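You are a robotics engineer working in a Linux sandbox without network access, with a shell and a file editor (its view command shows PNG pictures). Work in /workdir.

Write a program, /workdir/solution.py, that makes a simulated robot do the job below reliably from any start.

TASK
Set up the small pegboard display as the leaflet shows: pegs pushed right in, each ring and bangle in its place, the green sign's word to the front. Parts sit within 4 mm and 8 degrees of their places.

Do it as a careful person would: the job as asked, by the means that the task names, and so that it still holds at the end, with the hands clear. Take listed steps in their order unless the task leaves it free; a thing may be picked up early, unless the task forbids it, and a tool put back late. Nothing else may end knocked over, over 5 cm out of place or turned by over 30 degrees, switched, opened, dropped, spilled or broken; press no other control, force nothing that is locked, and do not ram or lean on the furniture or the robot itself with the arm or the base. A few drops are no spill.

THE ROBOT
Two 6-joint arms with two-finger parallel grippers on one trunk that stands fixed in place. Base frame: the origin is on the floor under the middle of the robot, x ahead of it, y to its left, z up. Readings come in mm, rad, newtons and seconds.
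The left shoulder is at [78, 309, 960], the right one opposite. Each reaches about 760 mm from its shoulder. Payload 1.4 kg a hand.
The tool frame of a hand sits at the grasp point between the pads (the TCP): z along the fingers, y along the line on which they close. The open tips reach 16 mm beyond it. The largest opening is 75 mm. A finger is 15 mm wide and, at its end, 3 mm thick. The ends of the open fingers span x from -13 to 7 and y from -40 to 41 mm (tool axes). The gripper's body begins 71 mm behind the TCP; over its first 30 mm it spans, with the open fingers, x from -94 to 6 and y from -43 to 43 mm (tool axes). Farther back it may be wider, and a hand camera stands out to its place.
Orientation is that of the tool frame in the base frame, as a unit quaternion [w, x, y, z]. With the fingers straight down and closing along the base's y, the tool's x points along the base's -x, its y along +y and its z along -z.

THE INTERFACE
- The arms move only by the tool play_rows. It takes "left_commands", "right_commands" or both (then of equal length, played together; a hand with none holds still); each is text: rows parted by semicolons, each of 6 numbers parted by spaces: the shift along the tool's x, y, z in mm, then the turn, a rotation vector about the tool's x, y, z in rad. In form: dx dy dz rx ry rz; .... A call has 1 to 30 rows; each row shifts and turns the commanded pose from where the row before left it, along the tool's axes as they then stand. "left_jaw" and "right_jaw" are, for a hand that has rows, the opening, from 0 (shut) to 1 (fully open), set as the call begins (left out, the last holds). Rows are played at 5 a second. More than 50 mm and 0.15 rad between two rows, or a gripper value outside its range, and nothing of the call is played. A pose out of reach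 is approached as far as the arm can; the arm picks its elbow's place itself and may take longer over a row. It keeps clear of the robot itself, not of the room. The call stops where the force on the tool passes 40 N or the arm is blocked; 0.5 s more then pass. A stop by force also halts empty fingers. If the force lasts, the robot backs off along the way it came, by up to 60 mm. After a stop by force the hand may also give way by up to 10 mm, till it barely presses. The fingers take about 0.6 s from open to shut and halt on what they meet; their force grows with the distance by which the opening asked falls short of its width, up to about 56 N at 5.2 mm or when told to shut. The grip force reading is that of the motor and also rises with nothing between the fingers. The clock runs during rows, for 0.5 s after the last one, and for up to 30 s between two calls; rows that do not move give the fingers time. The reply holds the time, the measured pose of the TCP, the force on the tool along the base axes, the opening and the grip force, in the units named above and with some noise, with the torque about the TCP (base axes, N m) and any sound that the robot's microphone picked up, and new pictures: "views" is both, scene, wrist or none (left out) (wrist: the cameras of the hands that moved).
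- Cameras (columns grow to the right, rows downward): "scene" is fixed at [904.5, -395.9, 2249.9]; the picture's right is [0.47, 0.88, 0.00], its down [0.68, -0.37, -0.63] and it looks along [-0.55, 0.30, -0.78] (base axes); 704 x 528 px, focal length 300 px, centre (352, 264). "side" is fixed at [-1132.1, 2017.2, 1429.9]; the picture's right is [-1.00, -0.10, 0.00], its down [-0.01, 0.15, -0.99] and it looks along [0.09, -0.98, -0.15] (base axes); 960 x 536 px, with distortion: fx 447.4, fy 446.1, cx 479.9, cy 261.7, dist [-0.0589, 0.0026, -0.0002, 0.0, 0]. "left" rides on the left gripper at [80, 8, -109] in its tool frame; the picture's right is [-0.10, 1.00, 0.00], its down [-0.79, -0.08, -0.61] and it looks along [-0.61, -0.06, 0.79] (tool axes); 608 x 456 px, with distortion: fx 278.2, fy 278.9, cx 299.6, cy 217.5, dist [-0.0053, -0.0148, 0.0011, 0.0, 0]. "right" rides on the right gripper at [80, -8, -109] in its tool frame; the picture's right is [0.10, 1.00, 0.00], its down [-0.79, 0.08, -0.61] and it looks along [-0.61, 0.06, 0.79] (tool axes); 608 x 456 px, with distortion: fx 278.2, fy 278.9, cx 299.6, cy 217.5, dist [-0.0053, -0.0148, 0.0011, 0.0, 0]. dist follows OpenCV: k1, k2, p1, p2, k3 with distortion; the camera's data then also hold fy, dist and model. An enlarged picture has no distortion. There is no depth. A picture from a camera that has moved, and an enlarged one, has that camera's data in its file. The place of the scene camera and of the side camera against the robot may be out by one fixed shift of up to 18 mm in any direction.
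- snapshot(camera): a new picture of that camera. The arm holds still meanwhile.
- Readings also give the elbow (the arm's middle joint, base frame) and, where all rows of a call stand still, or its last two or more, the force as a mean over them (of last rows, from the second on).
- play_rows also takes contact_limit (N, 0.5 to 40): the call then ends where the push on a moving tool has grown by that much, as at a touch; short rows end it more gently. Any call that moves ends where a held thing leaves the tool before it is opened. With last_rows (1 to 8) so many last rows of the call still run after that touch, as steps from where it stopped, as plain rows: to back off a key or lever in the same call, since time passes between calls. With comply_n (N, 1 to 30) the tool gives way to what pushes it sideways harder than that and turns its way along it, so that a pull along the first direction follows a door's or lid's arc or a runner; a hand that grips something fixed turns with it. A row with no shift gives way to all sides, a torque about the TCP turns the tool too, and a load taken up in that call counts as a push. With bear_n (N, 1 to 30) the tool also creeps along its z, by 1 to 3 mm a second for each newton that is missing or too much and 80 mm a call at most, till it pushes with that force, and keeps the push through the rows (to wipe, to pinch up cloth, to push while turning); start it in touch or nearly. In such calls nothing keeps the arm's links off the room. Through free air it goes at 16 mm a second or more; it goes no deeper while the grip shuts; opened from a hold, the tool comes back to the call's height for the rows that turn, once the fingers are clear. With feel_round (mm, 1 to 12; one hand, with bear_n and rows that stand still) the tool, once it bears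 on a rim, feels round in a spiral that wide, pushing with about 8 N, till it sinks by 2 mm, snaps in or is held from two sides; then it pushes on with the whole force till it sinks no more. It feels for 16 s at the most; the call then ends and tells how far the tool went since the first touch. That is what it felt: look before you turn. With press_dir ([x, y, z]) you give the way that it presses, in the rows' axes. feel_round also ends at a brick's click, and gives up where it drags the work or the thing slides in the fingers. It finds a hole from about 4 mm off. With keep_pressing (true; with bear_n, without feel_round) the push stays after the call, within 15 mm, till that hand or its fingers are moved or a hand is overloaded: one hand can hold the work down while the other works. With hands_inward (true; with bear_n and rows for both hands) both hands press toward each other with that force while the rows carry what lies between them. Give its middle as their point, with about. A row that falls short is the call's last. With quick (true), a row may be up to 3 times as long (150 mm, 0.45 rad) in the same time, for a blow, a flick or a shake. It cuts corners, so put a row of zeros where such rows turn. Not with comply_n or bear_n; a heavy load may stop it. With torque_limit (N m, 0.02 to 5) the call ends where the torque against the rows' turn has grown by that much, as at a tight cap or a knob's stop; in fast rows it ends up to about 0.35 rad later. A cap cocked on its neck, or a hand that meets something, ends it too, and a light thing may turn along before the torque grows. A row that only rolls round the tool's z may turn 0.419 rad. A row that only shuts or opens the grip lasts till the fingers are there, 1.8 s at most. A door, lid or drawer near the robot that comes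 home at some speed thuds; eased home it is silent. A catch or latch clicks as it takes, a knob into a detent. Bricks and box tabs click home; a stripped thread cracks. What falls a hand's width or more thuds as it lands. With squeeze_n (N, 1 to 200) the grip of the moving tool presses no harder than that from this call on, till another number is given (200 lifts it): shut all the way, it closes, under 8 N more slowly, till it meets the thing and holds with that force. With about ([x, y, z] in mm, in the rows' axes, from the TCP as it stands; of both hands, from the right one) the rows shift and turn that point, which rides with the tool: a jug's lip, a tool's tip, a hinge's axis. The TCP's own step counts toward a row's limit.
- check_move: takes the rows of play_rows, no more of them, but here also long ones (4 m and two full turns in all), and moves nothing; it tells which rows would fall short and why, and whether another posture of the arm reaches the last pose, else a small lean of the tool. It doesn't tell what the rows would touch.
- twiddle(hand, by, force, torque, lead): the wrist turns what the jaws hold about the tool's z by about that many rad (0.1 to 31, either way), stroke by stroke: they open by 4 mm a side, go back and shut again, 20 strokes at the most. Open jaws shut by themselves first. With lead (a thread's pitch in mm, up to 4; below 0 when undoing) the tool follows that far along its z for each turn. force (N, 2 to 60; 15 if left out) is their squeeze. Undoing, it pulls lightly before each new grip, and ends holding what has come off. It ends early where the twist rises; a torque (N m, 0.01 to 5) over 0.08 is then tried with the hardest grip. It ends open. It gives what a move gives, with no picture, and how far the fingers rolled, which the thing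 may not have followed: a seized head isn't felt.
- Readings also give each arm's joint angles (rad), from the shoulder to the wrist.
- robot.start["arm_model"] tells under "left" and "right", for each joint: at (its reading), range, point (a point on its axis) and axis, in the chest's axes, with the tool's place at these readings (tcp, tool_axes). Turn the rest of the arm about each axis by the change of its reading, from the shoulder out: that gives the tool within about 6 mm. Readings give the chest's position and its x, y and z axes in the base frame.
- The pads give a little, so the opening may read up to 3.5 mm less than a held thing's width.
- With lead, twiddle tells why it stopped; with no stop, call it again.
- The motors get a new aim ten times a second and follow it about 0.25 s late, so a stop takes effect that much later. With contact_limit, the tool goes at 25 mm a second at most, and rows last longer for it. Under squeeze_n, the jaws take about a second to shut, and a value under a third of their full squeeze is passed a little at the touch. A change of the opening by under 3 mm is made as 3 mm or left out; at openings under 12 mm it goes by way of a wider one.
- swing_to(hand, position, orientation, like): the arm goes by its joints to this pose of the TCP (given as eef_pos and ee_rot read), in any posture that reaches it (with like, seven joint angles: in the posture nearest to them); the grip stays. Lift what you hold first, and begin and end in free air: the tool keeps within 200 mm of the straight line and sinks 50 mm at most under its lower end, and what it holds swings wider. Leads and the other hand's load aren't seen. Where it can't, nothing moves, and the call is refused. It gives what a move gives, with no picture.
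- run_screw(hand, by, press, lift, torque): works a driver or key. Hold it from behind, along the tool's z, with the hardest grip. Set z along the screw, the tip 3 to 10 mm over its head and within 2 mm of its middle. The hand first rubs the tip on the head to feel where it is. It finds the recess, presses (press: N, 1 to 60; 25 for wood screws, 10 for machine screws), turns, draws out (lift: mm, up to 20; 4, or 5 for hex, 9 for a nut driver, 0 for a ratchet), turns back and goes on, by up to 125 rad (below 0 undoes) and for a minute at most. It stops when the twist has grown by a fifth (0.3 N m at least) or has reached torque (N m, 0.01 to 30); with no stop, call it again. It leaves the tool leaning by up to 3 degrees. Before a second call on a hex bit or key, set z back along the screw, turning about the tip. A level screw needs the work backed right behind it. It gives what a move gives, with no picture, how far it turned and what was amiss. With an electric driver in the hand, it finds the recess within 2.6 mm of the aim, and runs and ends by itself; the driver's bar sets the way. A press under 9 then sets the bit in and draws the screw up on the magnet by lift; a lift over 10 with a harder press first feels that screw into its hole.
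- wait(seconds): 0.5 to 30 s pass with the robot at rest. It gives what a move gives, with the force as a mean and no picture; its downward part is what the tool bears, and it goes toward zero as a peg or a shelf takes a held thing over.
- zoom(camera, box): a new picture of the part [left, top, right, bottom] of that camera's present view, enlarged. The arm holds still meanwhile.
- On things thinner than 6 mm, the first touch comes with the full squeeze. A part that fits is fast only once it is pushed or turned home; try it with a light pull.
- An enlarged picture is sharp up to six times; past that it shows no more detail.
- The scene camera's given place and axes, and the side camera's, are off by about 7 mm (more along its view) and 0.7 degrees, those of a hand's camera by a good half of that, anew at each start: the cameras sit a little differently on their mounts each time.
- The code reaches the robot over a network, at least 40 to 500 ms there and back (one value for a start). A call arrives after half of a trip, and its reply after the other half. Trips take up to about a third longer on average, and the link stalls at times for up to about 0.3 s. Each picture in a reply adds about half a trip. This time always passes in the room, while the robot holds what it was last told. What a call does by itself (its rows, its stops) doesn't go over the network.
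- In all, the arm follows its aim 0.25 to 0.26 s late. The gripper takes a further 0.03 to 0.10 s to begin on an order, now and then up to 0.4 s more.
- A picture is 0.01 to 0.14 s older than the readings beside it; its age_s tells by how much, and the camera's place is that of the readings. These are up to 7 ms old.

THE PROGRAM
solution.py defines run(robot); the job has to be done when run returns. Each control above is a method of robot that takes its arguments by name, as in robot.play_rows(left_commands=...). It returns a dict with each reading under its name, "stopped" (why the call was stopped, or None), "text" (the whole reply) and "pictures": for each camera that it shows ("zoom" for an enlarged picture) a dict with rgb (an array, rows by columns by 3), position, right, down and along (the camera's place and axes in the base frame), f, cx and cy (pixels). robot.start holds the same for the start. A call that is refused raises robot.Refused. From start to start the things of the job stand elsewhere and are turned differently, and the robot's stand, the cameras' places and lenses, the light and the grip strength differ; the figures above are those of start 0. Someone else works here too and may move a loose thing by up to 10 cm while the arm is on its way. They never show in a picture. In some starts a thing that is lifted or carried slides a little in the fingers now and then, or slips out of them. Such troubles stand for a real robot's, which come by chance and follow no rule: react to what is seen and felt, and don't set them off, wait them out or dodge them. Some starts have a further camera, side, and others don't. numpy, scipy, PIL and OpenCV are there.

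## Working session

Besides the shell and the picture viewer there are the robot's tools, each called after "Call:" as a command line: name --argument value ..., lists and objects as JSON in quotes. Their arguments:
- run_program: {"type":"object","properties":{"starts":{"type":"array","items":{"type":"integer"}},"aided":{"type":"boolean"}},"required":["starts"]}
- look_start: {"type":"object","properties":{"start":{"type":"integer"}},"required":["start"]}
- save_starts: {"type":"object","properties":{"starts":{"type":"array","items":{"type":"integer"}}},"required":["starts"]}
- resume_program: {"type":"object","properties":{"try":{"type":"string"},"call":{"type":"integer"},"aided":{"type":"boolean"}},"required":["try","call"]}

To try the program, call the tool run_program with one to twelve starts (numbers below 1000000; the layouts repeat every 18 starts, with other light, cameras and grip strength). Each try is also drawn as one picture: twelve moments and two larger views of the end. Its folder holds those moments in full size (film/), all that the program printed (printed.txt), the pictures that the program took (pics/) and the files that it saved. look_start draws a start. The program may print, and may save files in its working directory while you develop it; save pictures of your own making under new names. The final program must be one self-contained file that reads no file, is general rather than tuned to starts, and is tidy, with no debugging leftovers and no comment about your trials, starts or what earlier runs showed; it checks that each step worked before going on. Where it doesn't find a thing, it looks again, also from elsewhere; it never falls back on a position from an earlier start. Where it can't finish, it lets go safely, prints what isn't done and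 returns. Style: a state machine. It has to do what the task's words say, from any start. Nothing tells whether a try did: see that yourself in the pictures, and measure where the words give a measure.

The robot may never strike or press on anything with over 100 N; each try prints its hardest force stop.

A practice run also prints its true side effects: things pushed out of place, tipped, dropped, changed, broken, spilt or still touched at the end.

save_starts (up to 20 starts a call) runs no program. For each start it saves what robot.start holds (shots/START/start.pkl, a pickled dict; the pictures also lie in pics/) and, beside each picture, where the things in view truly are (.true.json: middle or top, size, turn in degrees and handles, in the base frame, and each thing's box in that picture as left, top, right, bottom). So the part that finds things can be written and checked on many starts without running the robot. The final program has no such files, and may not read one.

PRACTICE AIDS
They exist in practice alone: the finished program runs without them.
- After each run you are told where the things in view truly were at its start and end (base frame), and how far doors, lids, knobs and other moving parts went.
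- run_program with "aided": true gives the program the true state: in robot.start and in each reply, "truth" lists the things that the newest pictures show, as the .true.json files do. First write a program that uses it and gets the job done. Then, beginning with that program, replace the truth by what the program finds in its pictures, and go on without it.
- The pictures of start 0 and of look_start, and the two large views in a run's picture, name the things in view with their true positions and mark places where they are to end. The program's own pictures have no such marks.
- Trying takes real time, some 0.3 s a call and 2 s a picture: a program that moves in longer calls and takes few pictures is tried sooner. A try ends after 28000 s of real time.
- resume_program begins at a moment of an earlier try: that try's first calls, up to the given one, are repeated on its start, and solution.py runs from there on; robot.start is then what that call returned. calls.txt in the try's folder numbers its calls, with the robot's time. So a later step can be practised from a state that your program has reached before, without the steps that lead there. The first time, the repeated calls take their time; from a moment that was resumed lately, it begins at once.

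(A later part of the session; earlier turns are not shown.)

```bash
cd /workdir; cat dev/act.py
```

```text
from plan import *
#BEGIN


# ---------------------------------------------------------------- looking

# How freely a mounted thing may shift (mm) along and turn (degrees) about the display's axes.
PLAY = {"board": (3, 3, 1, 0.3, 1.5, 1), "peg": (4, 0.3, 0.3, 0.1, 1.2, 0.8), "shelf": (3, 0.7, 0.7, 0.5, 2, 1),
        "cone": (2, 2, 0.7, 2, 2, 0.1), "ring": (0.7, 0.7, 2.5, 4, 4, 0.1), "bangle": (4, 1, 0.7, 0.1, 3, 5),
        "sign": (0.7, 4, 1.5, 1.5, 2, 0.5)}


class Lost(Trouble):
    """A thing is not where it was thought to be."""

    def __init__(self, thing):
        super().__init__("the %s is not where it was" % thing.kind)
        self.thing = thing


def around(thing, margin):
    return apply(thing.pose, CORNERS * (thing.shape.half + margin))


def picture(arm, points=None):
    """A picture from the hand at rest, enlarged round some points if they are given."""
    arm.rest(2)
    if points is not None:
        wide = View(arm, arm.robot.start["pictures"][arm.name])
        pixels = np.clip(wide.project(points), 0, wide.size)
        half = np.clip(np.max(np.ptp(pixels, axis=0) / wide.size), 1 / 6, 1) * wide.size / 2
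        middle = np.clip((pixels.min(0) + pixels.max(0)) / 2, half, wide.size - half)
        if half[0] < 0.42 * wide.size[0]:
            box = [int(v) for v in np.r_[middle - half, middle + half]]
            return View(arm, arm.robot.zoom(camera=arm.name, box=box)["pictures"]["zoom"])
    return View(arm, arm.robot.snapshot(camera=arm.name)["pictures"][arm.name])


def looseness(bench, thing, viewer, reach):
    """How freely a thing may shift (mm) and turn (degrees) along and about the axes of a frame, and that frame."""
    if thing.holder:
        play = {"peg": (1.2, 0.6, 1.2, 2.5, 5, 0.1), "bangle": (2, 0.8, 2, 4, 2.5, 1.5)}.get(thing.family, (2, 0.8, 2, 1.5, 2.5, 1.5))
        return play if thing.holder is viewer else (2, 2, 2, 1.5, 1.5, 1.5), thing.holder.pose @ shift(z=8)
    if thing.carrier is None:
        return resting_play(thing.kind, thing.pose, reach)
    pivot = apply(thing.pose, {"board": (0, 0, -105), "peg": (0, 0, 28)}.get(thing.family, (0, 0, 0)))
    scale = max(reach / 9, 1) ** np.array([1, 1, 0, 0, 0, 1]) if thing is bench.board else 1
    return np.multiply(PLAY[thing.family], scale), pose(bench.foot.pose[:3, :3], pivot)


def sight(bench, thing, views, reach=6.0):
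    """Refits a thing where it is thought to be; tells whether the pictures bear it out, or None if it is hidden."""
    ringed = thing.kind == "cone" and len(bench.riders(thing)) > 1
    T, screens = thing.pose, bench.screens(*bench.riders(thing) if ringed else [thing], size=0)
    play, frame = looseness(bench, thing, views[0].arm, reach)

    def variants(best):
        """Other poses to start from: a held thing may have swivelled or slid between the pads, long things also fit
        fairly well when slid along, a cone may stand on the rim of its recess, and holes are found only from close by."""
        S, slips = best.pose, []
        if thing.holder and (thing.kind == "peg" or best.merit < 0.7):
            slips = [turn("y", a) for a in (-16, -8, 8, 16)]
            if best.merit < 0.7:
                slips += [turn("y", a) for a in (-32, -24, 24, 32)] + [shift(-6), shift(6), shift(z=6), shift(z=12)]
            slips = [frame @ slip @ inv(frame) @ T for slip in slips]
        if thing.kind == "peg":
            return slips + [S @ shift(z=z) for z in (-5, 5)]
        if thing.kind == "cone" and thing.carrier is bench.shelf:
            return [T @ shift(z=-22) @ turn(axis, a) @ shift(z=24) for axis in "xy" for a in (-9, 9)]
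        if thing.carrier is bench.foot:
            ticks = 7 * np.arange(-(reach // 7), reach // 7 + 1)
            return [T @ shift(x, y) for x in ticks for y in ticks]
        slides = (-30, -20, -10, 10, 20, 30) if thing.carrier is None else (-6, 6) * (thing.kind == "sign")
        return slips + [S @ shift(y=y) for y in slides if thing.shape.half[1] > 60]

    found = careful_fit(*((RINGED, None) if ringed else (thing.shape, thing.colour)), T, views, play, reach, screens, frame, variants)
    if found.seen < 24:
        return None
    if found.merit < 0.5 or (found.support < 0.45 and found.edges < (0.65 if thing.holder else 0.75)):
        return False
    if thing.holder is views[0].arm and thing.kind != "peg":
        # A part that is half hidden is measured worse than it was in free air.
        thing.seen = max(thing.seen, found.seen)
        if found.seen < 0.8 * thing.seen and np.linalg.norm(found.pose[:3, 3] - T[:3, 3]) < 4:
            return True
    if thing.carrier is bench.foot:
        bench.foot.put(standing(spot_of(found.pose @ inv(SEAT))))
    thing.put(found.pose, thing.carrier)
    return True


def track(bench, thing, views):
    """Sights a thing, and widens the search as long as the pictures speak against it."""
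    for reach in (6.0, 14.0, 22.0)[:3 if thing.shape.half.max() > 100 else 2]:
        shows = sight(bench, thing, views, reach)
        if shows is not False:
            break
    return shows


def relocate(bench, thing, views, area):
    """Searches an area of the bench for a thing that has been moved; tells whether it was found."""
    others = [t.pose[:3, 3] for t in bench.all(thing.family) if t is not thing and t.kind == thing.kind]
    screens = bench.screens(*bench.riders(thing))
    for found in find(thing.kind, views, area, len(others) + 1, screens):
        T = found.pose
        if found.support > 0.65 and found.seen > 40 and all(np.linalg.norm(T[:3, 3] - p) > 15 for p in others):
            if thing.kind == "sign":
                T = faced(T, views, screens)
            if thing.carrier is bench.foot:
                T = max(T @ thing.likes(), key=lambda S: S[:3, 0] @ thing.pose[:3, 0])
                bench.foot.put(standing(spot_of(T @ inv(SEAT))))
            thing.put(T, bench.foot if thing.carrier is bench.foot else None)
            return True
    return False


def vantage(arm, point, direction, distance, solids, screens):
    """A posture from which the hand's camera sees a point from about a direction and a distance."""
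    random = np.random.default_rng(2)
    n = 4000
    back = unit(unit(np.array(direction, float)) + random.normal(0, 0.3, (n, 3)))
    away = distance * random.uniform(0.8, 1.4, n)
    across = unit(np.cross(back, random.normal(0, 1, (n, 3))))
    cameras = np.tile(np.eye(4), (n, 1, 1))
    cameras[:, :3] = np.stack([across, np.cross(-back, across), -back, point + away[:, None] * back], -1)
    q = arm.solve(cameras @ turn("x", -20) @ inv(arm.mount))
    cost = np.sum((back - unit(np.array(direction, float))) ** 2, 1) * 8 + np.log(away / distance) ** 2 * 6 + 0.1 * np.abs(q[:, 5])
    order = np.array([k for k in np.argsort(cost) if arm.room(q[k]) > 0.08][:300], int)
    if len(order):
        order = order[(arm.clearance(q[order], solids) > 24) & (arm.apart(q[order]) > 40)]
    for k in order:
        if not hidden(cameras[k, :3, 3], point[None], screens)[0]:
            return q[k]
    return None


# ---------------------------------------------------------------- handling

FRICTION = 0.42
WEIGHTS = {"foot": 7.5, "board": 5.7, "shelf": 0.65, "sign": 0.9, "bangle": 0.2}


def holds(arm, grip):
    return grip.width - 4.5 < arm.gap < grip.width + 3


def attach(bench, thing, T, arm, grip):
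    """Notes that an arm has taken a thing which lay at T; the pads have centred it."""
    local = inv(arm.pose) @ T
    local[1, 3] -= apply(local, grip.pose[:3, 3])[1]
    thing.put(arm.pose @ local, arm)
    thing.grip, thing.seen = grip, 0
    thing.tried[arm, grip] += 1
    bear(bench, thing)


def bear(bench, thing):
    """Has the arm allow for the bulk and the weight of what it holds."""
    arm = thing.holder
    arm.load = np.vstack([rider.balls(inv(arm.pose) @ rider.pose) for rider in bench.riders(thing)])
    arm.forces = {"weight": (thing.local[:3, 3], WEIGHTS.get(thing.family, 0.1) * UP)}


def unload(arm):
    arm.load, arm.forces = np.zeros((0, 4)), {}


def move(arm, goal, step=15.0, **options):
    """Moves straight to a pose; a stop on the way is a trouble."""
    if not arm.line(goal, step, **options) or arm.short_of(goal):
        raise Trouble("the %s arm was held up" % arm.name)


def yield_to(arm, goal, step=4.0):
    """Aims at a pose without leading the joints, so that what the hand touches can guide it."""
    if not arm.send(arm.spaced([arm.aim(arm.to_read(arm.solve(goal)))], step)):
        raise Trouble("the %s arm was stopped" % arm.name)


def close_in(arm, goal, by, tolerance=1.2):
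    """Brings the fingers exactly to a pose, coming from a shift of some millimetres."""
    move(arm, moved(goal, by), 10.0)
    arm.settle(goal, (0, 0, 10), tolerance, 25.0)


def tilted(thing, place, vertex, shift_by, about_x, about_y):
    """The tool pose with the held thing near its place, tilted about one of its vertices."""
    return place @ pose(p=np.add(vertex, shift_by)) @ turn("x", about_x) @ turn("y", about_y) @ pose(p=-vertex) @ inv(thing.local)


def seat_board(arm, board, place):
    """Puts one corner of the tilted board into the slot, against its corner, and then rights the board."""
    vertex = np.array([-9, 130 * arm.sign, -117.5])
    tip, weight = apply(board.local, vertex), arm.forces["weight"]

    def at(x, y, depth, about_x, about_y):
        return tilted(board, place, vertex, (x, y * arm.sign, 28 - depth), -about_x * arm.sign, -about_y)

    move(arm, at(4, -5, -8, 3, 10))
    arm.settle(at(4, -5, -8, 3, 10), tip, 1.5, 100)
    move(arm, at(4, -5, 8, 3, 10), 3.0, learn=0)
    arm.forces["press"] = (tip, place[:3, :3] @ [-1.5, 1.5 * arm.sign, -1.5])
    for step in ((8, 3, 10), (9, 3, 7), (11, 3, 4), (13, 3, 2), (14, 3, 0), (15, 2, 0), (17, 1, 0), (22, 0, 0), (30, 0, 0)):
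        yield_to(arm, at(0, 0, *step))
    arm.forces = {"weight": weight}
    yield_to(arm, at(0, 0, 40, 0, 0))
    arm.forces = {"press": (np.zeros(3), -12 * UP)}
    arm.rest()


def seat_sign(arm, sign, place):
    """Lays the front lip of the tilted sign against the board's face and then rights the sign."""
    side = np.sign(inv(sign.local)[1, 3] - 100 * inv(sign.local)[1, 2] + 1e-6)
    vertex = np.array([-9.8, 70 * side, -22.3])
    tip = apply(sign.local, vertex)

    def at(x, depth, about_x, about_y):
        return tilted(sign, place, vertex, (x, 0, 14 - depth), -about_x * side, -about_y)

    move(arm, at(-5, -4, 2, 13))
    arm.settle(at(-5, -4, 2, 13), tip, 0.8, 70)
    for step in ((-5, 5.5, 2, 13), (3.5, 6, 2, 13), (3.5, 6.5, 2, 7), (3, 7.5, 2, 2), (3, 8, 2, 0), (2, 9, 1, 0),
                 (1.5, 11, 0, 0), (0.8, 13, 0, 0)):
        move(arm, at(*step), 3.0, learn=0)


def give(bench, peg):
    """How far the board may lean back at the height of a peg before it stands firm."""
    return 2.0 + 0.03 * (peg.pose[2, 3] - bench.foot.pose[2, 3])


def sunk(peg, view, place):
    """How deep a peg is in its hole, told by how much of its thin end shows against the board."""
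    near, z = unit(apply(inv(peg.pose), view.eye) * [1, 1, 0]), np.arange(23.5, 38.6, 0.5)
    lines = [apply(peg.pose, 4.9 * near + z[:, None] * UP), apply(peg.pose, 7 * near + (z[:, None] - 22) * UP),
             apply(place, circle(21.5 * UP, *np.eye(3)[:2], 15.0, len(z))[0])]
    end, body, board = tint(view.sample(view.blurred(0.5), np.array(lines))) * [0.3, 1, 1]
    showing = np.linalg.norm(end - np.median(board, 0), axis=1) - np.linalg.norm(end - np.median(body, 0), axis=1)
    return 38.8 - z[np.cumsum(np.r_[0, showing[:-1]]).argmax()]


def wiggle(arm, point, start, end, across, sway, phase=0.0, rows=28):
    """Goes from one pose to another while the wrist sways a point of the tool to all sides in the plane of two axes."""
    n = np.arange(1, rows + 1)
    heading, size = phase + np.pi * n / rows, sway * np.sin(np.pi * n / 3.5)
    path = arm.solve(np.array([moved(end, max(0, 1 - 1.4 * k / rows) * (start - end)[:3, 3]) for k in n]))
    levers = across @ jacobian(arm.base, arm.q, apply(arm.pose, point))[:3, 3:5]
    path[:, 3:5] += np.c_[np.cos(heading), np.sin(heading)] * size[:, None] @ np.linalg.pinv(levers, 0.15).T
    if not arm.send(arm.lead(path)[0][1::2]):
        raise Trouble("the %s arm was stopped" % arm.name)


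def seat_peg(bench, arm, peg, place):
    """Rubs the peg's tip lightly on the hole and works it in; after a miss it backs off and aims anew.

    place() gives the peg's present place. Positions are those of the tip, from the mouth of the hole."""
    def at(position):
        return place() @ pose(p=position - 17.3 * UP) @ inv(peg.local)

    def tip():
        return apply(peg.local, (0, 0, 38.8))

    def look():
        view = picture(arm, apply(peg.pose, CORNERS * [60, 60, 42] + [0, 0, 10]))
        if not holds(arm, peg.grip):
            raise Lost(peg)
        if not track(bench, bench.board, [view]):
            raise Lost(bench.board)
        sight(bench, peg, [view], 4.0)
        return view, apply(inv(place()) @ arm.pose, tip()) - 21.5 * UP

    # One camera tells the distance along its line of sight least well; a touch shows where the face seems to be.
    face, drift = -0.9, np.zeros(3)
    for attempt in range(7):
        move(arm, at(-5 * UP), 6.0, learn=0)
        ray = 21.5 * UP - apply(inv(place()), look()[0].eye)
        mouth = face * ray / ray[2]
        arm.settle(at(mouth - 1.5 * UP), tip(), 0.7, 20.0, tries=7)
        start, reached, stalls = mouth - drift, 0.0, 0
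        arm.forces["press"] = (tip(), 1.0 * place()[:3, 2])
        while stalls < (3 if reached else 1):
            end = start + UP * (min(6.5, 17.5 - reached) if reached else give(bench, peg) / 2)
            wiggle(arm, tip(), at(start), at(end), place()[:3, :2].T, 3.3 + 0.3 * attempt + stalls, 0.9 * (attempt + stalls))
            view, start = look()
            depth = sunk(peg, view, place())
            if min(depth, start[2] + 1.5) > 12:
                return
            stalls, reached = (0, depth) if depth > max(reached + 1, 2.9) else (stalls + 1, reached)
        del arm.forces["press"]
        move(arm, moved(arm.pose, -(reached + 4) * place()[:3, 2]), 3.0, learn=0)
        if not reached:
            face = (face + np.clip(start[2], -2.5, 1.5)) / 2
            drift = np.clip(0.5 * drift + 0.3 * (start - mouth), -2, 2) * [1, 1, 0]
    raise Trouble("a peg does not find its hole")


def press_peg(bench, arm, peg, place, extra):
    """Pushes a peg right in with the tips of the shut fingers, which sway so that it does not bind."""
    axis, R, tip = place[:3, 2], arm.pose[:3, :3], np.array([5.0, 0, 16])
    home = pose(R, apply(place, (0, 0, -39)) - 1.5 * UP - R @ tip)
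    clear = moved(home, (min((inv(place) @ peg.pose)[2, 3], 0) - 3.5) * axis)
    move(arm, moved(clear, -7 * axis))
    arm.grip(0, rows=4)
    arm.settle(clear, tip, 1.0, 10.0)
    wiggle(arm, tip, clear, moved(home, (0.6 * give(bench, peg) + extra) * axis), place[:3, :2].T, 1.5, rows=21)


def lower(arm, thing, place, heights=(4.0, 0.0), push=0.0):
    """Brings the held thing down to its place, centring it at each of some heights, and pushes it on (N)."""
    goal, middle = place @ inv(thing.local), thing.local[:3, 3]
    move(arm, moved(goal, (heights[0] + 2) * UP), 6.0)
    for height in heights:
        miss = arm.settle(moved(goal, height * UP), middle, 0.7, 30.0, np.diag([1, 1, 0.6]), 12 if height > 0 else 3)
        if miss > (2.5 if height > 0 else 4.0):
            raise Trouble("the %s does not come down to its place" % thing.kind)
    if push:
        arm.forces["press"] = (middle, -push * UP)
        arm.rest(3)


def drag(arm, foot, grip, way):
    """Slides the pinched foot along a way of spots. The arm bears part of its weight and makes up for the friction."""
    soles, ahead, aim = CORNERS[::2] * [50, 135, 17], np.zeros(3), spot_of(foot.pose)
    local = inv(arm.pose) @ foot.pose
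    lift = 3.0 if abs(grip.pose[1, 3]) > 60 else 5.0
    shares = np.maximum(WEIGHTS["foot"] - lift * (1 + soles[:, 1] * grip.pose[1, 3] / 135 ** 2), 0) / 4
    for spot in list(way[4:-2:4]) + [way[-1]] * 3:
        headings = unit(apply(standing(spot), soles) - apply(foot.pose, soles))
        arm.forces = dict(enumerate(zip(apply(local, soles), FRICTION * shares[:, None] * headings)))
        arm.forces["weight"] = (np.array([0, 0, 12.0]), lift * UP)
        path = arm.solve(standing(sweep(aim, spot + ahead)[1:]) @ inv(local))
        if arm.room(path).min() < -0.02 or not arm.follow(path, 6.0, learn=0):
            return
        aim = spot + ahead
        foot.put(standing(spot_of(arm.pose @ local)))
        lag = spot_gap(spot_of(foot.pose), spot)
        if not holds(arm, grip) or np.any(np.abs(lag) > [35, 35, 14]):
            return
        if np.all(spot == way[-1]) and np.all(np.abs(lag) < [3, 4, 1.2]):
            return
        ahead = np.clip(ahead + 0.8 * lag, [-20, -20, -10], [20, 20, 10])
```

```bash
cd /workdir; sed -n 1,400p dev/job.py
```

```text
from act import *
from collections import Counter
from contextlib import suppress
from enum import Enum, auto
#BEGIN


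# ---------------------------------------------------------------- the job

SURVEY = {
    "right": [[-0.34, -0.23, 2.52, 0.54, 0.75, 1.67], [0.59, 0.58, 1.29, 0.74, 1.14, 1.46],
              [1.01, 0.34, 1.33, 1.12, 1.49, 0.37], [0.29, 0.54, 1.17, 1.2, 1.81, -0.19],
              [0.88, 0.69, 0.84, 1.11, 1.96, -1.36], [0.56, 0.32, 1.38, 1.26, 2.06, -1.69],
              [1.35, -0.16, 2.02, 1.26, 2.31, -1.6], [1.34, -0.8, 2.34, 0.92, 2.13, -1.59],
              [1.1, 0.21, 2.22, 0.79, 2.3, -1.15], [1.24, 0.33, 2.3, -0.3, 2.42, -1.72],
              [0.72, 0.09, 2.54, -0.3, 2.03, -1.58], [0.4, -0.3, 2.2, 0.6, 1.57, 0.0]],
    "left": [[0.39, -0.24, 2.05, 0.85, 2.32, -1.57], [0.22, 0.09, 1.68, 1.29, 2.26, -1.71],
             [-0.62, 0.72, 0.9, 0.99, 1.86, -1.77], [-0.85, 0.55, 1.0, 1.27, 1.69, 0.12],
             [-0.16, 0.28, 1.16, 1.33, 1.53, 0.3], [-1.4, 0.34, 1.31, 1.33, 1.03, 1.41],
             [-0.87, 0.57, 1.12, 0.8, 1.27, 1.72], [-1.3, 0.21, 1.67, 1.27, 0.93, 1.53],
             [-1.12, 0.48, 2.11, -0.05, 0.72, 1.59], [-1.4, 0.1, 2.35, -0.2, 1.0, 1.3],
             [-1.32, -0.5, 2.25, 1.13, 0.77, 1.6], [-0.7, -0.5, 2.0, 0.9, 1.57, 0.0]]}
# Until the bench has been seen, the arms keep out of where low things, the board and the leaflet may stand.
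UNSEEN = [Box(shift(665, 0, 750), (535, 1000, 50)), Box(shift(515, 325, 845), (315, 175, 145)),
          Box(shift(885, 0, 840), (315, 1000, 140))]
PATIENCE = 8
# For things that are lowered into place: the heights (mm) at which they are centred, and the push (N) that seats them.
DESCENTS = {"shelf": ((6, 1.5, -1), 0), "ring": ((20, 13, 6.5, 1.5), 3.5), "cone": ((7, 2.5, -0.5), 1), "bangle": ((3, 0), 0)}
# By how many millimetres and degrees a thing may be off at the first go.
LIMITS = {"peg": (2.0, 6.5), "ring": (2.8, 4.0), "cone": (2.8, 4.5), "bangle": (2.6, 6.5)}


def parked(arm):
    return np.array([0.6 * arm.sign, -0.6, 1.9, 1.2, np.pi / 2, 0])


class Goal:
    """Where a thing is to go: its final pose on another thing, or a pose at which it rests on the bench."""

    def __init__(self, thing, host, local):
        self.thing, self.host, self.local, self.final = thing, host, local, host is not None
        self.placed, self.done, self.picks, self.misses, self.allowance = False, False, 0, 0, np.zeros(3)

    @property
    def place(self):
        return self.local if self.host is None else self.host.pose @ self.local

    def station(self, board):
        return destination(self.thing, self.place, board) if self.final else lying(self.thing, self.place)

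    def aim(self, tool):
        """The shift off its place with which the thing is let go, in the axes of what it goes on.

        The pegs droop, which brings the shelf forward, and a bangle tends toward the side of the camera."""
        if not self.final:
            return np.zeros(3)
        R = self.host.pose[:3, :3]
        if self.thing.family == "bangle":
            return R @ ((self.allowance - 1.6 * R.T @ tool[:3, 0]) * [0, 1, 0])
        return R @ [1.0 * (self.thing.kind == "shelf"), 0, 0]

    def misfit(self):
        """Distance (mm) and angle (degrees) of the thing from its place."""
        off = inv(self.place) @ self.thing.pose
        if isinstance(self.thing.shape, Turned):
            angle = np.degrees(np.arccos(min(abs(off[2, 2]) if self.thing.shape.bore else off[2, 2], 1)))
        else:
            angle = min(np.degrees(np.linalg.norm(log((off @ like)[:3, :3]))) for like in self.thing.likes())
        return np.linalg.norm(off[:3, 3]), angle

    def sits(self, leniency):
        """Whether the thing is in its place; with a leniency of 1 the limits are nearly those of the task."""
        limits = np.array(LIMITS.get(self.thing.family, (2.8, 6.5)))
        return bool(np.all(self.misfit() < limits + min(leniency, 1) * ((3.8, 7.8) - limits)))


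def leaflet(bench):
    """The steps of the leaflet in their order."""
    board, cones, rings = bench.board, bench.all("cone"), bench.all("ring")
    return ([Goal(board, bench.foot, SEAT)]
            + [Goal(peg, board, peg_place(hole)) for peg, hole in zip(bench.all("peg"), PEG_HOLES)]
            + [Goal(bench.shelf, board, SHELF_PLACE)]
            + [goal for ring, cone, recess in zip(rings, cones, RECESSES)
               for goal in (Goal(ring, cone, RING_PLACE), Goal(cone, bench.shelf, recess))]
            + [Goal(bangle, board, bangle_place(bangle.kind)) for bangle in bench.all("bangle")]
            + [Goal(bench.sign, board, SIGN_PLACE)])


class State(Enum):
    SURVEY = auto()
    PREPARE = auto()
    SLIDE = auto()
    CHOOSE = auto()
    PICK = auto()
    CARRY = auto()
    HAND_OVER = auto()
    PLACE = auto()
    PRESS = auto()
    CHECK = auto()
    RECOVER = auto()
    SEARCH = auto()
    INSPECT = auto()
    FINISH = auto()


class Job:
    """The state machine. Each state is the method of its name and returns the next state."""

    def __init__(self, robot):
        self.arms = left, right = [Arm(robot, "left"), Arm(robot, "right")]
        left.other, right.other = right, left
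        self.bench, self.steps = None, []
        self.step = self.goal = self.like = self.meeting = self.viewer = self.trouble = self.missing = None
        self.corners, self.course, self.aside, self.prepared, self.inspected, self.slides = None, [], None, False, False, 0
        self.exits, self.troubles = {left: [], right: []}, Counter()

    def run(self, state=State.SURVEY):
        while state is not None:
            state = self.enter(state)

    def enter(self, state):
        try:
            return getattr(self, state.name.lower())()
        except Trouble as trouble:
            print("%s: %s" % (state.name.lower(), trouble))
            self.trouble = trouble
            return None if state is State.FINISH else State.RECOVER

    # ------------------------------------------------------------ helpers of the states

    def withdraw(self, arm):
        """Backs out of a tight place by the way that was noted on coming in."""
        exits, self.exits[arm] = self.exits[arm], []
        for T in exits:
            move(arm, T)

    def park(self, arm):
        self.withdraw(arm)
        if np.abs(arm.q - parked(arm)).max() > 0.15:
            arm.go(parked(arm), self.bench.solids())

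    def travel(self, arm, goal):
        """Takes an arm, with what it holds, by a free way to a pose or posture."""
        held = next((t for t in self.bench.things if t.holder is arm), None)
        self.withdraw(arm)
        if not any(t.holder is arm.other for t in self.bench.things):
            self.park(arm.other)
        upright = held.local[:3, 2] if held and (held.kind == "board" or len(self.bench.riders(held)) > 1) else None
        arm.go(goal, self.bench.solids(), 20.0 if held is self.bench.board else 35.0, upright=upright)

    def stand_by(self, arm):
        """Takes the board that an arm holds out of the way."""
        q = upright_postures(arm, self.bench.board.held_by(), [340 * arm.sign])
        if len(q):
            self.travel(arm, q[np.argmax(np.minimum(100 * arm.room(q), arm.clearance(q, self.bench.solids())))])

    def planned_board(self):
        """The pose that the board has or will have in the foot."""
        if self.bench.board.carrier is self.bench.foot:
            return self.bench.board.pose
        return (standing(self.corners[-1]) if self.corners else self.bench.foot.pose) @ SEAT

    def step_of(self, thing):
        return next(step for step in self.steps if step.thing is thing)

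    def transfer(self, ease=0.0):
        """The planner for the thing in turn; if that is only being moved aside, it plans ahead for its real turn."""
        bench, thing, B = self.bench, self.step.thing, self.planned_board()
        if self.aside is None:
            return Transfer(bench, self.arms, thing, self.step.station(B), ease=ease)
        F = B @ inv(SEAT)
        feet = [F] if bench.board.carrier is bench.foot else [F, drifted(F)]
        T = dict(display(bench, F)).get(thing, self.step.place)
        return Transfer(bench, self.arms, thing, destination(thing, T, B), later(bench, feet, thing), ease)

    def approach(self, arm, thing, grip, station, like):
        """Brings the open hand round a thing, looking at it on the way; tells whether it had stayed in its place."""
        self.withdraw(arm)
        arm.escape(self.bench.solids())
        arm.grip(grip.opening, rows=2)
        seen = thing is self.missing
        for hover in (1, 0):
            before, stops = thing.pose, station().backed(station().poses[like] @ grip.pose)
            if hover:
                self.travel(arm, stops[hover])
            else:
                move(arm, stops[hover])
            self.exits[arm] = list(stops[1:])
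            shows = sight(self.bench, thing, [picture(arm, around(thing, 40 if hover else 15))])
            seen = seen or shows
            if shows is False or not (hover or seen):
                raise Lost(thing)
            if np.linalg.norm(thing.pose[:3, 3] - before[:3, 3]) > 7:
                return False
        tool = station().poses[like] @ grip.pose
        self.exits[arm] = list(station().backed(tool))
        back = unit(self.exits[arm][0][:3, 3] - tool[:3, 3])
        if thing.kind == "foot":
            close_in(arm, moved(tool, 8 * back), 2 * back)
            move(arm, tool, 4.0, learn=0)
        else:
            close_in(arm, tool, 3 * back)
        return True

    def inspect_hand(self, thing):
        """Measures how a thing sits in the hand. The board is too near the hand's camera for that."""
        view = picture(thing.holder, around(thing, 10))
        if not holds(thing.holder, thing.grip):
            raise Lost(thing)
        if thing is not self.bench.board:
            track(self.bench, thing, [view])
        bear(self.bench, thing)

    def view_from(self, point, direction, distance, screens):
        """Brings the camera of an empty hand to see a point from about a direction; returns that arm."""
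        free = [arm for arm in self.arms if not any(t.holder is arm for t in self.bench.things)]
        for arm in sorted(free, key=lambda a: np.linalg.norm(a.base[:3, 3] - point - distance * unit(direction))):
            q = vantage(arm, point, direction, distance, self.bench.solids(), screens)
            if q is not None:
                self.travel(arm, q)
                return arm
        raise Trouble("no camera gets the view that is needed")

    def watcher(self, arm, goal):
        """The hand whose camera shows a thing at its place; the other hand is brought there if it is needed."""
        if not goal.final or goal.thing.kind not in ("board", "sign"):
            return arm
        point = apply(goal.place, (0, 0, -60) if goal.thing.kind == "board" else (0, 0, -30))
        direction = goal.place[:3, :3] @ (-1, 0.4 * arm.other.sign, 0.5 if goal.thing.kind == "board" else 0.1)
        q = vantage(arm.other, point, direction, 290.0, self.bench.solids(), [])
        if q is None:
            raise Trouble("the other hand cannot see the %s" % goal.thing.kind)
        arm.other.go(q, self.bench.solids())
        return arm.other

    def observe(self, viewer, goal):
        """Measures a thing near its place and the thing that it goes on, both in one picture; tells whether it shows."""
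        thing, host, bench = goal.thing, goal.host, self.bench
        points = np.vstack([around(thing, 8), apply(goal.place, CORNERS * (thing.shape.half + 8))])
        if host is bench.board:
            span = [9, 135, 90] if thing is bench.sign else [9, 55, 55]
            points = np.vstack([points, apply(host.pose, CORNERS * span + goal.local[:3, 3] * [0, 1, 1])])
        if host is bench.shelf:
            points = np.vstack([points, around(host, 4)])
        view = picture(viewer, points)
        if thing.holder and not holds(thing.holder, thing.grip):
            raise Lost(thing)
        for bearer in (bench.board, bench.shelf):
            if host in bench.riders(bearer)[1:]:
                sight(bench, bearer, [view])
        if host is not None and track(bench, host, [view]) is False:
            raise Lost(host)
        shows = track(bench, thing, [view])
        if thing.holder:
            if shows is False:
                raise Lost(thing)
            bear(bench, thing)
        return shows

    # ------------------------------------------------------------ the states

    def survey(self):
        left, right = self.arms
        rounds, views = self.troubles[None], []
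        if not rounds:
            left.follow([left.q - [0, 0.3, 0, 0, 0, 0]])
        left.go(parked(left), UNSEEN)
        for arm in (right, left):
            for q in SURVEY[arm.name]:
                # Each further round looks from somewhat other places.
                others = q + np.random.default_rng(rounds).normal(0, 0.12 * (rounds > 0), (40, 6))
                good = (arm.clearance(others, UNSEEN) > 15) & (arm.room(others) > 0.1) & (arm.apart(others) > 50)
                arm.go(others[good.argmax()] if good.any() else q, UNSEEN)
                views.append(picture(arm))
            arm.go(parked(arm), UNSEEN)
        calibrate(views)
        balance(views)
        things = [Thing(kind, T) for kind, T in inventory(views)]
        missing = Counter({kind: COUNTS.get(kind, 1) for kind in KINDS}) - Counter(t.kind for t in things)
        if missing:
            raise Trouble("not seen: " + ", ".join(missing))
        self.bench = Bench(things, views)
        self.steps = leaflet(self.bench)
        for arm in self.arms:
            arm.postures = easy_postures(arm)
        return State.PREPARE

    def prepare(self):
        """Gets the foot to where the arms reach all of the display, and fetches what the display would shut in."""
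        bench, here = self.bench, spot_of(self.bench.foot.pose)
        self.step, self.aside = self.steps[0], None
        for lead in self.arms[::side_of(bench.foot.pose) if self.slides else 1]:
            if self.corners is None:
                self.corners = foot_plan(bench, lead, 0.6 + 0.2 * self.slides)
        if self.corners is None:
            raise Trouble("there is no place for the foot at which the arms reach all of the display")
        while self.corners and np.all(np.abs(spot_gap(here, self.corners[0])) < np.array([5, 7, 2]) * (1 + self.slides / 10)):
            self.corners.pop(0)
        self.course = [here]
        for corner in self.corners:
            self.course += list(sweep(self.course[-1], corner)[1:])
        blocked = in_the_way(bench, rim_gaps([self.course[2:]]), 8)[1] if len(self.course) > 2 else {}
        F, keep_out = standing(self.course[-1]), [Box(S, FOOT.half + 10) for S in standing(self.course[::-2])]
        for step in sorted(self.steps[1:], key=lambda s: not blocked.get(s.thing, False)):
            if blocked.get(step.thing) or (step.picks < 2 and taking(bench, self.arms, F, step.thing) > SHUT_IN):
                if Transfer(bench, self.arms, step.thing, None, ease=0.5).can_take():
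                    self.step, self.aside = step, keep_out
                    return State.PICK
        self.prepared = not self.corners
        return State.CHOOSE if self.prepared else State.SLIDE

    def slide(self):
        bench, foot = self.bench, self.bench.foot
        self.slides += 1
        arm, grip, n = stroke(bench, self.arms, self.course)
        corners, self.corners = self.corners, None
        if arm is None or self.slides > 3 * PATIENCE:
            raise Trouble("no hand can slide the foot")
        if self.approach(arm, foot, grip, lambda: Station(foot.pose, [0 * UP]), 0):
            arm.grip(0)
            if holds(arm, grip):
                drag(arm, foot, grip, self.course[:n])
            unload(arm)
            arm.grip(grip.opening)
            self.exits[arm] = [moved(arm.pose, d) for d in ABOVE]
            self.withdraw(arm)
            if not track(bench, foot, [picture(arm)]):
                raise Lost(foot)
            if np.all(np.abs(spot_gap(spot_of(foot.pose), self.course[n - 1])) < (15, 15, 8)):
                passed = [any(np.allclose(spot_gap(c, spot), 0) for spot in self.course[:n]) for c in corners[:-1]]
                self.corners = corners[sum(passed):]
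        return State.PREPARE

    def choose(self):
        if not self.prepared:
            return State.PREPARE
        self.step, self.aside = next((s for s in self.steps if not s.done), None), None
        if self.step is not None and self.step.placed:
            return State.CHECK
        # Once the bangles hang, the parts under them are out of reach.
        if not self.inspected and (self.step is None or self.step.thing is self.bench.all("bangle")[0]):
            return State.INSPECT
        if self.step is None:
            return State.FINISH
        if self.step.thing.kind == "ring" and self.stands_badly(self.step.host):
            self.step, self.aside = self.step_of(self.step.host), []
        return State.CARRY if self.step.thing.holder else State.PICK

    def stands_badly(self, cone):
        """Whether a cone had better be moved before it gets its ring."""
        bench, step = self.bench, self.step_of(cone)
        if cone.carrier is not None or step.picks > 2:
            return cone.carrier is not None
        plan = Transfer(bench, self.arms, cone, step.station(bench.board.pose))
        cost = plan.going_on([cone.pose])[0]
        return cost > 5 and plan.pick(plan.rests())[0] < cost

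    def pick(self):
        bench, thing, plan = self.bench, self.step.thing, self.transfer(min(self.troubles[self.step] / 2, 1))
        self.step.picks += 1
        if self.step.picks > 2 * PATIENCE:
            return State.FINISH
        cost, arm, grip, like = plan.pick() if self.aside is None else (np.inf, None, None, None)
        if arm is None:
            cost, arm, grip, like = plan.pick(plan.rests(self.aside))
        if arm is None:
            raise Trouble("no hand can take the %s" % thing.kind)
        if not self.approach(arm, thing, grip, lambda: source(bench, thing)[0], like):
            return State.PICK
        station = source(bench, thing)[0]
        arm.grip(0, grip.squeeze)
        if not holds(arm, grip):
            arm.grip(grip.opening)
            raise Lost(thing)
        attach(bench, thing, station.poses[like], arm, grip)
        self.step.placed = self.step.done = False
        self.exits[arm] = [moved(arm.pose, d) for d in station.way]
        self.withdraw(arm)
        return State.CARRY

    def carry(self):
        """Measures how the thing sits in the hand and decides how it gets on from there."""
        thing, plan = self.step.thing, self.transfer(min(0.7 + self.troubles[self.step] / 4, 1.2))
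        arm = thing.holder
        self.inspect_hand(thing)
        grip = thing.held_by()
        if self.aside is None and self.prepared:
            costs = plan.placing(arm, [grip])[0]
            if np.isfinite(costs.min()):
                self.goal, self.like = self.step, int(costs.argmin())
                return State.PLACE
            cost, *self.meeting = plan.handing(arm, grip)
            if np.isfinite(cost):
                return State.HAND_OVER
        if thing is self.bench.board:
            self.prepared, self.corners, self.troubles[self.step] = False, None, self.troubles[self.step] + 1
            self.stand_by(arm)
            return State.PREPARE if self.troubles[self.step] < PATIENCE else State.FINISH
        rests = plan.rests(self.aside)
        costs = rate(arm, [grip], rests, plan.solids, plan.ease)[0]
```

```bash
cd /workdir; sed -n 400,660p dev/job.py; cat dev/dbg.py
```

```text
        costs = rate(arm, [grip], rests, plan.solids, plan.ease)[0]
        if np.isinf(costs.min()):
            raise Trouble("the %s cannot be set down" % thing.kind)
        self.goal, self.like = Goal(thing, None, rests.poses[costs.argmin()]), 0
        return State.PLACE

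    def hand_over(self):
        bench, thing, (posture, grip, like) = self.bench, self.step.thing, self.meeting
        giver, taker = thing.holder, thing.holder.other
        self.travel(giver, posture)
        self.inspect_hand(thing)
        tool = thing.pose @ like @ grip.pose
        taker.grip(grip.opening, rows=2)
        self.travel(taker, tool @ shift(z=-55))
        self.exits[taker] = [tool @ shift(z=-55)]
        if thing is not bench.board and not track(bench, thing, [picture(taker, around(thing, 10))]):
            raise Lost(thing)
        tool = thing.pose @ like @ grip.pose
        close_in(taker, tool, -3 * tool[:3, 2], 1.0)
        taker.grip(0)
        if not holds(taker, grip):
            taker.grip(grip.opening)
            raise Trouble("the other hand misses the %s" % thing.kind)
        opening, self.exits[taker] = thing.grip.opening, []
        attach(bench, thing, thing.pose @ like, taker, grip)
        unload(giver)
        taker.rest()
        giver.grip(opening)
        self.exits[giver] = [giver.pose @ shift(z=-55)]
        self.park(giver)
        return State.CARRY

    def place(self):
        bench, goal, thing = self.bench, self.goal, self.goal.thing
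        arm = thing.holder

        def station():
            return goal.station(self.planned_board())

        def stops():
            return [moved(station().poses[self.like] @ inv(thing.local), d) for d in station().way]

        self.travel(arm, stops()[1])
        viewer, planned = self.watcher(arm, goal), thing.local
        self.observe(viewer, goal)
        if differ(planned, thing.local, 10, 10):
            raise Trouble("the %s has shifted in the hand" % thing.kind)
        self.exits[arm], first = stops()[1:], goal.place
        move(arm, stops()[0])
        for _ in range(3):
            self.observe(viewer, goal)
            if differ(first, goal.place, 9, 180):
                raise Trouble("the place of the %s has moved" % thing.kind)
            if np.linalg.norm(thing.pose[:3, 3] - (stops()[0] @ thing.local)[:3, 3]) < 4.0:
                break
            arm.settle(stops()[0], thing.local[:3, 3], 1.5, 30.0)
        self.exits[arm] = stops()
        place = moved(station().poses[self.like], goal.aim(arm.pose))
        if goal.final and thing is bench.board:
            seat_board(arm, thing, place)
        elif goal.final and thing is bench.sign:
            seat_sign(arm, thing, place)
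            self.centre_sign(arm, viewer, goal)
        elif goal.final and thing.kind == "peg":
            seat_peg(bench, arm, thing, lambda: station().poses[self.like])
        else:
            lower(arm, thing, place, *DESCENTS[thing.family] if goal.final else ())
        unload(arm)
        arm.rest()
        thing.put(goal.place if goal.final and thing.kind != "peg" else thing.pose, goal.host)
        goal.placed, self.inspected, self.viewer = True, False, viewer
        self.exits[arm] = list(station().backed(arm.pose))
        arm.grip(thing.grip.opening)
        if goal.final and thing.kind == "peg":
            return State.PRESS
        self.withdraw(arm)
        if goal.final:
            return State.CHECK
        self.viewer = None
        if self.observe(arm, goal) is False:
            raise Lost(thing)
        return State.CHOOSE

    def press(self):
        """Pushes a peg right in, with the hand that has just had it if there is one."""
        bench, step, arm = self.bench, self.step, self.viewer
        if arm is None or not self.exits[arm]:
            cost, arm, grip, like = self.transfer().pick()
            if arm is None:
                raise Trouble("no hand gets at the peg")
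            station = source(bench, step.thing)[0]
            hovers = list(station.backed(station.poses[like] @ grip.pose))
            self.travel(arm, hovers[1])
            self.exits[arm] = hovers
            self.observe(arm, step)
        press_peg(bench, arm, step.thing, step.place, min(1.5 * step.misses, 4))
        step.thing.put(step.place, step.host)
        self.withdraw(arm)
        self.viewer, self.inspected = arm, False
        return State.CHECK

    def centre_sign(self, arm, viewer, goal):
        """Slides the sign along the board's edge to the middle and presses it down."""
        sign = goal.thing
        for _ in range(3):
            self.observe(viewer, goal)
            off = (inv(goal.place) @ sign.pose)[:3, 3]
            if off[2] > 7:
                raise Trouble("the sign does not straddle the board")
            if abs(off[1]) < 1.0:
                break
            axes = goal.place[:3, :3].T
            arm.settle(moved(goal.place @ inv(sign.local), UP), sign.local[:3, 3], 0.7, 40.0, axes * [[0.3], [1], [0.3]], 6)
        arm.forces = {"press": (sign.local[:3, 3], -3 * UP)}
        arm.rest()

    def check(self):
        """Measures whether a thing that has been let go sits in its place. A cone shows that only from the front."""
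        step, thing, viewer, self.viewer = self.step, self.step.thing, self.viewer, None
        if viewer is None or thing.kind == "cone" or not self.observe(viewer, step):
            direction = self.planned_board()[:3, :3] @ (-1, 0.5 * (-1) ** self.troubles[step], 0.6)
            viewer = self.view_from(step.place[:3, 3], direction, 220.0, self.bench.screens(thing, step.host))
            if not self.observe(viewer, step):
                raise Lost(thing)
        step.done = step.sits(step.misses / 4) or step.misses >= 6
        return State.CHOOSE if step.done else self.redo(step)

    def redo(self, step):
        print("the %s is off by %.1f mm and %.0f degrees" % (step.thing.kind, *step.misfit()))
        self.step, step.done, step.misses = step, False, step.misses + 1
        step.placed = step.thing.kind == "peg" and step.misfit()[0] < 13
        step.allowance = np.clip(step.allowance - 0.6 * (inv(step.host.pose) @ step.thing.pose - step.local)[:3, 3], -3, 3)
        return State.PRESS if step.placed else State.CHOOSE

    def inspect(self):
        """Measures all mounted parts with both cameras at once, and goes back to the first that is amiss."""
        bench, board, seen = self.bench, self.bench.board, {}
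        self.step = None
        for arm in self.arms:
            self.park(arm)
        for arm in self.arms:
            direction = board.pose[:3, :3] @ (-1, 0.55 * arm.sign, 0.4)
            q = vantage(arm, apply(board.pose, (-30, 0, 15)), direction, 290.0, bench.solids(), TRUNK)
            if q is not None:
                arm.go(q, bench.solids())
                if not track(bench, board, [picture(arm, around(board, 10))]):
                    raise Lost(board)
                seen[arm] = board.pose
        for step in [s for s in self.steps[1:] if s.done and seen]:
            for thing in [step.host] * (step.thing.kind == "ring") + [step.thing]:
                if step.thing.kind != "cone":
                    views = [picture(arm, around(thing, 14)).corrected(board.pose @ inv(B)) for arm, B in seen.items()]
                    shows = track(bench, thing, views)
            if shows is False:
                step.done = False
                return State.CHOOSE
            if not step.sits(0.6 + step.misses / 8) and step.misses < 6:
                return self.redo(step)
        self.inspected = True
        return State.CHOOSE

    def recover(self):
        """Backs out, and goes on from where things now are."""
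        self.troubles[self.step] += 1
        if self.troubles[self.step] > PATIENCE:
            return State.FINISH
        if self.bench is None:
            return State.SURVEY
        for thing in [t for t in self.bench.things if t.holder]:
            arm = thing.holder
            arm.forces.pop("press", None)
            arm.rest(2)
            if not holds(arm, thing.grip):
                unload(arm)
                thing.put(thing.pose)
                self.step.placed, self.trouble = False, Lost(thing)
        for arm in self.arms:
            self.withdraw(arm)
        self.viewer = None
        if isinstance(self.trouble, Lost) and not self.trouble.thing.holder:
            self.missing = self.trouble.thing
            return State.SEARCH
        return self.resume()

    def resume(self):
        return State.CARRY if self.step and self.step.thing.holder else State.CHOOSE

    def search(self):
        """Looks for a missing thing: at its place if it was mounted, round about, and then all over the bench."""
        bench = self.bench
        thing = bench.board if self.missing is bench.board.carrier else self.missing
        if thing.carrier is not None and self.still_mounted(thing):
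            return self.resume()
        here, rise = np.r_[thing.pose[:2, 3], TABLE + 20], 0.4 if thing is bench.board else 1
        near = tuple(here[[0, 0, 1, 1]] + np.array([-1, 1, -1, 1]) * (130 + thing.shape.half.max()))
        close = [(here, direction) for direction in ((-0.3, 0, 1), (-0.6, -0.7, rise), (-0.6, 0.7, rise))]
        wide = [(np.array([x, y, TABLE]), (-0.3, -y / 600, 1)) for y in (-330, -110, 110, 330) for x in (300, 600)]
        views = []
        for area, lookouts in ((near, close), (BENCH, wide)):
            for point, direction in lookouts:
                with suppress(Trouble):
                    views.append(picture(self.view_from(point, direction, 260.0, bench.screens(thing))))
            if views and relocate(bench, thing, views, area):
                break
        else:
            raise Lost(thing)
        for step in self.steps:
            if step.thing is thing and thing.carrier is None:
                step.placed = step.done = False
        if thing is bench.foot and bench.board.carrier is not thing:
            self.prepared, self.corners = False, None
        self.missing = next((t for t in bench.riders(thing)[1:] if thing.carrier is None and not track(bench, t, views)), None)
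        if self.missing is None:
            self.missing = thing
            return self.resume()
        return State.SEARCH

    def still_mounted(self, thing):
        """Looks from the front whether a thing is at its place after all."""
        bench = self.bench
        bearers = [t for t in (bench.board, bench.shelf, *bench.all("cone")) if thing in bench.riders(t)[1:]]
        for side in (0.1, -0.6, 0.6):
            with suppress(Trouble):
                direction = self.planned_board()[:3, :3] @ (-1, side, 0.5)
                arm = self.view_from(thing.pose[:3, 3], direction, 290.0, bench.screens(thing, *bearers))
                shows = [track(bench, t, [picture(arm, around(t, 25))]) for t in bearers + [thing]]
                if shows[-1]:
                    return True
        return False

    def finish(self):
        """Sets down whatever is still held, takes the hands away and tells what is left undone."""
        for thing in [t for t in (self.bench.things if self.bench else []) if t.holder]:
            arm = thing.holder
            with suppress(Trouble):
                self.put_down(thing)
            thing.put(thing.pose)
            unload(arm)
            arm.grip(thing.grip.opening)
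        for arm in self.arms if self.bench else []:
            with suppress(Trouble):
                self.park(arm)
        for step in self.steps:
            if not (step.done and step.sits(1)):
                print("not done: the %s is not in its place" % step.thing.kind)

    def put_down(self, thing):
        bench, arm = self.bench, thing.holder
        places = [bench.racked] if thing is bench.board else free_spots(thing, bench.solids(), bench.foot.pose)
        rests = Station([T @ thing.likes() for T in places], [42 * UP])
        costs = rate(arm, [thing.held_by()], rests, bench.solids(), 1.2)[0]
        if np.isfinite(costs.min(initial=np.inf)):
            self.travel(arm, moved(rests.poses[costs.argmin()] @ inv(thing.local), 42 * UP))
            lower(arm, thing, rests.poses[costs.argmin()])
            self.exits[arm] = list(rests.backed(arm.pose))


def run(robot):
    Job(robot).run()
"development only: logs, marks and resumes"
import os; os.environ["OMP_NUM_THREADS"]=os.environ["OPENBLAS_NUM_THREADS"]="1"
import sys,os,time,pickle,traceback,json,glob; sys.path.insert(0,'/workdir/tmp')
import core,see,find,plan,act,job
from job import *
from rec import Rec
cv2.setNumThreads(1)
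G=type('G',(),dict(E=None,robot=None,job=None,t0=time.time(),pic=0,stop=None,fits=[]))
SAVE_SIGHTS=True
NAME={'foot':'display foot','board':'small pegboard','shelf':'ring shelf','peg':'display peg','cone':'ring cone','ring':'wide band ring','bangle':'resin bangle','sign':'header sign'}
def _lost(s,thing): Trouble.__init__(s,'the %s is not where it was'%getattr(thing,'kind','?')); s.thing=thing
Lost.__init__=_lost
def P(*a):
    with open('log.txt','a') as f: print('[%d]'%G.robot.n,*a,file=f)
def truth_of(thing,T=None):
    T=thing.pose if T is None else T
    c=[t for t in (G.robot.truth or []) if t['name']==NAME[thing.family] and 'centre' in t]
    if not c or G.E is None: return None
    p=apply(G.E,T[:3,3]); t=min(c,key=lambda t:np.linalg.norm(p-t['centre']))
    return t,p-t['centre']
def align(bench):
    src=[];dst=[]; G.E=np.eye(4)
    f=truth_of(bench.foot)
    if f is None: G.E=None; return
    G.E=pose(p=-f[1])
    for it in range(3):
        src=[];dst=[]
        for th in bench.things:
            r=truth_of(th)
            if r is not None and np.linalg.norm(r[1])<(16,6,3)[it] and th.kind!='board': src.append(th.pose[:3,3]); dst.append(r[0]['centre'])
        if len(src)<3: return
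        src=np.array(src);dst=np.array(dst); a=src-src.mean(0); b=dst-dst.mean(0)
        R=turn('z',np.degrees(np.arctan2((a[:,0]*b[:,1]-a[:,1]*b[:,0]).sum(),(a[:,:2]*b[:,:2]).sum())))
        G.E=pose(p=dst.mean(0)*[1,1,0])@R@pose(p=-src.mean(0)*[1,1,0])
    P('aligned',len(src),np.abs(apply(G.E,src)-dst).max(0))
_fit=see.careful_fit
def fit_(*a,**k):
    f=_fit(*a,**k); G.fits=G.fits[-8:]+[(f,a[:8])]; return f
act.careful_fit=fit_
_sight=act.sight
def sight_(bench,thing,views,*a,**k):
    T0=thing.pose; G.fits=[]; ok=_sight(bench,thing,views,*a,**k); f,args=min(G.fits,key=lambda x:np.abs(x[0].pose-thing.pose).sum()); r=truth_of(thing,f.pose); v=views[-1]
    fr=thing.holder.pose if thing.holder else np.eye(4)
    d=fr[:3,:3].T@(f.pose[:3,3]-T0[:3,3]); w=np.degrees(fr[:3,:3].T@log(f.pose[:3,:3]@T0[:3,:3].T))
    P('  sight',thing.kind,'held' if thing.holder else '','' if ok else 'FAILED','sup %.2f/%.2f n %d'%(f.support,f.edges,f.seen),'d',d.round(1),w.round(1),'' if r is None else 'err %s'%r[1].round(1))
    if not hasattr(v,'im'): v.im=v.rgb[...,::-1].copy(); v.no=G.robot.n
    p,px,n,b=outline(args[0],f.pose,v,args[6] if len(args)>6 else ())
    for u in px: cv2.circle(v.im,(int(u[0]*8),int(u[1]*8)),8,(0,0,255) if thing.holder else (0,255,0),-1,cv2.LINE_AA,3)
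    cv2.imwrite('s%04d.jpg'%v.no,v.im)
    if SAVE_SIGHTS:
        import copy,types
        w=copy.copy(v); w.arm=types.SimpleNamespace(grey=v.arm.grey,name=v.arm.name); w.blurs={}; del w.im
        w.rgb=cv2.imencode('.png',v.rgb,[cv2.IMWRITE_PNG_COMPRESSION,1])[1]; w.open=cv2.imencode('.png',v.open)[1]
        os.makedirs('sights',exist_ok=True)
        pickle.dump(dict(view=w,kind=thing.kind,args=args[:3]+(None,)+args[4:],pose=f.pose,held=bool(thing.holder),truth=r and r[0],E=G.E),open('sights/%d_%s.pkl'%(v.no,thing.kind),'wb'))
    return ok
act.sight=job.sight=sight_
_sunk=act.sunk
def sunk_(peg,view,place):
    r=_sunk(peg,view,place); P('  sunk %.1f'%r,apply(inv(place),apply(peg.pose,(0,0,38.8)))-[0,0,21.5],'tilt',np.degrees(inv(place)[:2,:3]@peg.pose[:3,2]).round(1)); return r
act.sunk=sunk_
_settle=Arm.settle
def settle_(s,*a,**k):
    n=G.robot.n; r=_settle(s,*a,**k); P('  settle %.2f in %d'%(r,G.robot.n-n)); return r
Arm.settle=settle_
_take=Arm.take
def take_(s,r):
    x=[l for l in r['text'].split('\n') if l.strip() and not l.startswith(('clock','left_','right_','chest','head','truth')) and 'joints allow' not in l]
    if r['stopped'] or x: P('  !',s.name,r['stopped'],' '.join(x)[:300])
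    return _take(s,r)
Arm.take=take_
_grip=Arm.grip
def grip_(s,gap,*a,**k):
    _grip(s,gap,*a,**k)
    if gap==0: P('  grip',s.name,s.gap)
Arm.grip=grip_
def statics(j): return (j.bench.clutter+[a.postures for a in j.arms]) if j.bench else []
def mark(j,state):
    if j.bench is None: return
    st=statics(j)
    if not os.path.exists('static.pkl'): pickle.dump((st,G.robot.start),open('static.pkl','wb'))
    class Pk(pickle.Pickler):
        def persistent_id(s,o):
            if o is G.robot: return 'robot'
            for k,x in enumerate(st):
                if o is x: return k
    for a in j.arms: a.reply=None
    os.makedirs('marks',exist_ok=True)
    f='marks/%d.pkl'%G.robot.n
    if not os.path.exists(f): Pk(open(f,'wb')).dump((j,state,G.E))
def unmark(folder,call,robot=None):
    st,start=pickle.load(open(folder+'/static.pkl','rb'))
    class U(pickle.Unpickler):
        def persistent_load(s,o): return robot if o=='robot' else st[o]
    j,state,E=U(open('%s/marks/%d.pkl'%(folder,call),'rb')).load()
    for t in j.bench.things: t.shape=KINDS[t.kind][0]
    return j,state,E,start
_enter=Job.enter
def enter_(j,state):
    mark(j,state); t=time.process_time()
    if G.stop and G.stop(j,state): return None
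    P(state.name,j.step.thing.kind if j.step else '','%.0fs'%(time.time()-G.t0))
    n=_enter(j,state)
    if n is State.RECOVER: P('  TROUBLE',j.trouble,[f.name for f in traceback.extract_tb(j.trouble.__traceback__)][1:]); j.trouble.__traceback__=None
    if state is State.SURVEY and j.bench: align(j.bench); P('foot',spot_of(j.bench.foot.pose))
    th=j.step.thing if j.step else None
    if state is State.INSPECT: P('  inspect',' '.join('%s %.1f/%.0f'%(s.thing.kind,*s.misfit()) for s in j.steps if s.placed))
    if state is State.PICK and th.holder: P('  by',th.holder.name,[g.pose.round(3).tolist() for g in GRIPS[th.family]].index(th.grip.pose.round(3).tolist()))
    if state is State.CHECK: P('  misfit %.1f mm %.1f deg'%j.step.misfit(),(inv(j.step.host.pose)@th.pose-j.step.local)[:3,3])
    if state is State.SLIDE: P('  foot',spot_of(j.bench.foot.pose),'goal',j.course[-1])
    return n
Job.enter=enter_
def begin(robot,stop=None):
    G.robot=Rec(robot); G.stop=stop; G.job=Job(G.robot)
    try: G.job.run()
    finally: G.robot.save()
def resume(robot,folder,call,stop=None,before=None):
    G.robot=Rec(robot); G.stop=stop
    G.job,state,G.E,G.robot.start=unmark('/workdir/runs/'+folder,call,G.robot); G.robot.n=call
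    if before: state=before(G.job) or state
    try: G.job.run(state)
    finally: G.robot.save()
```

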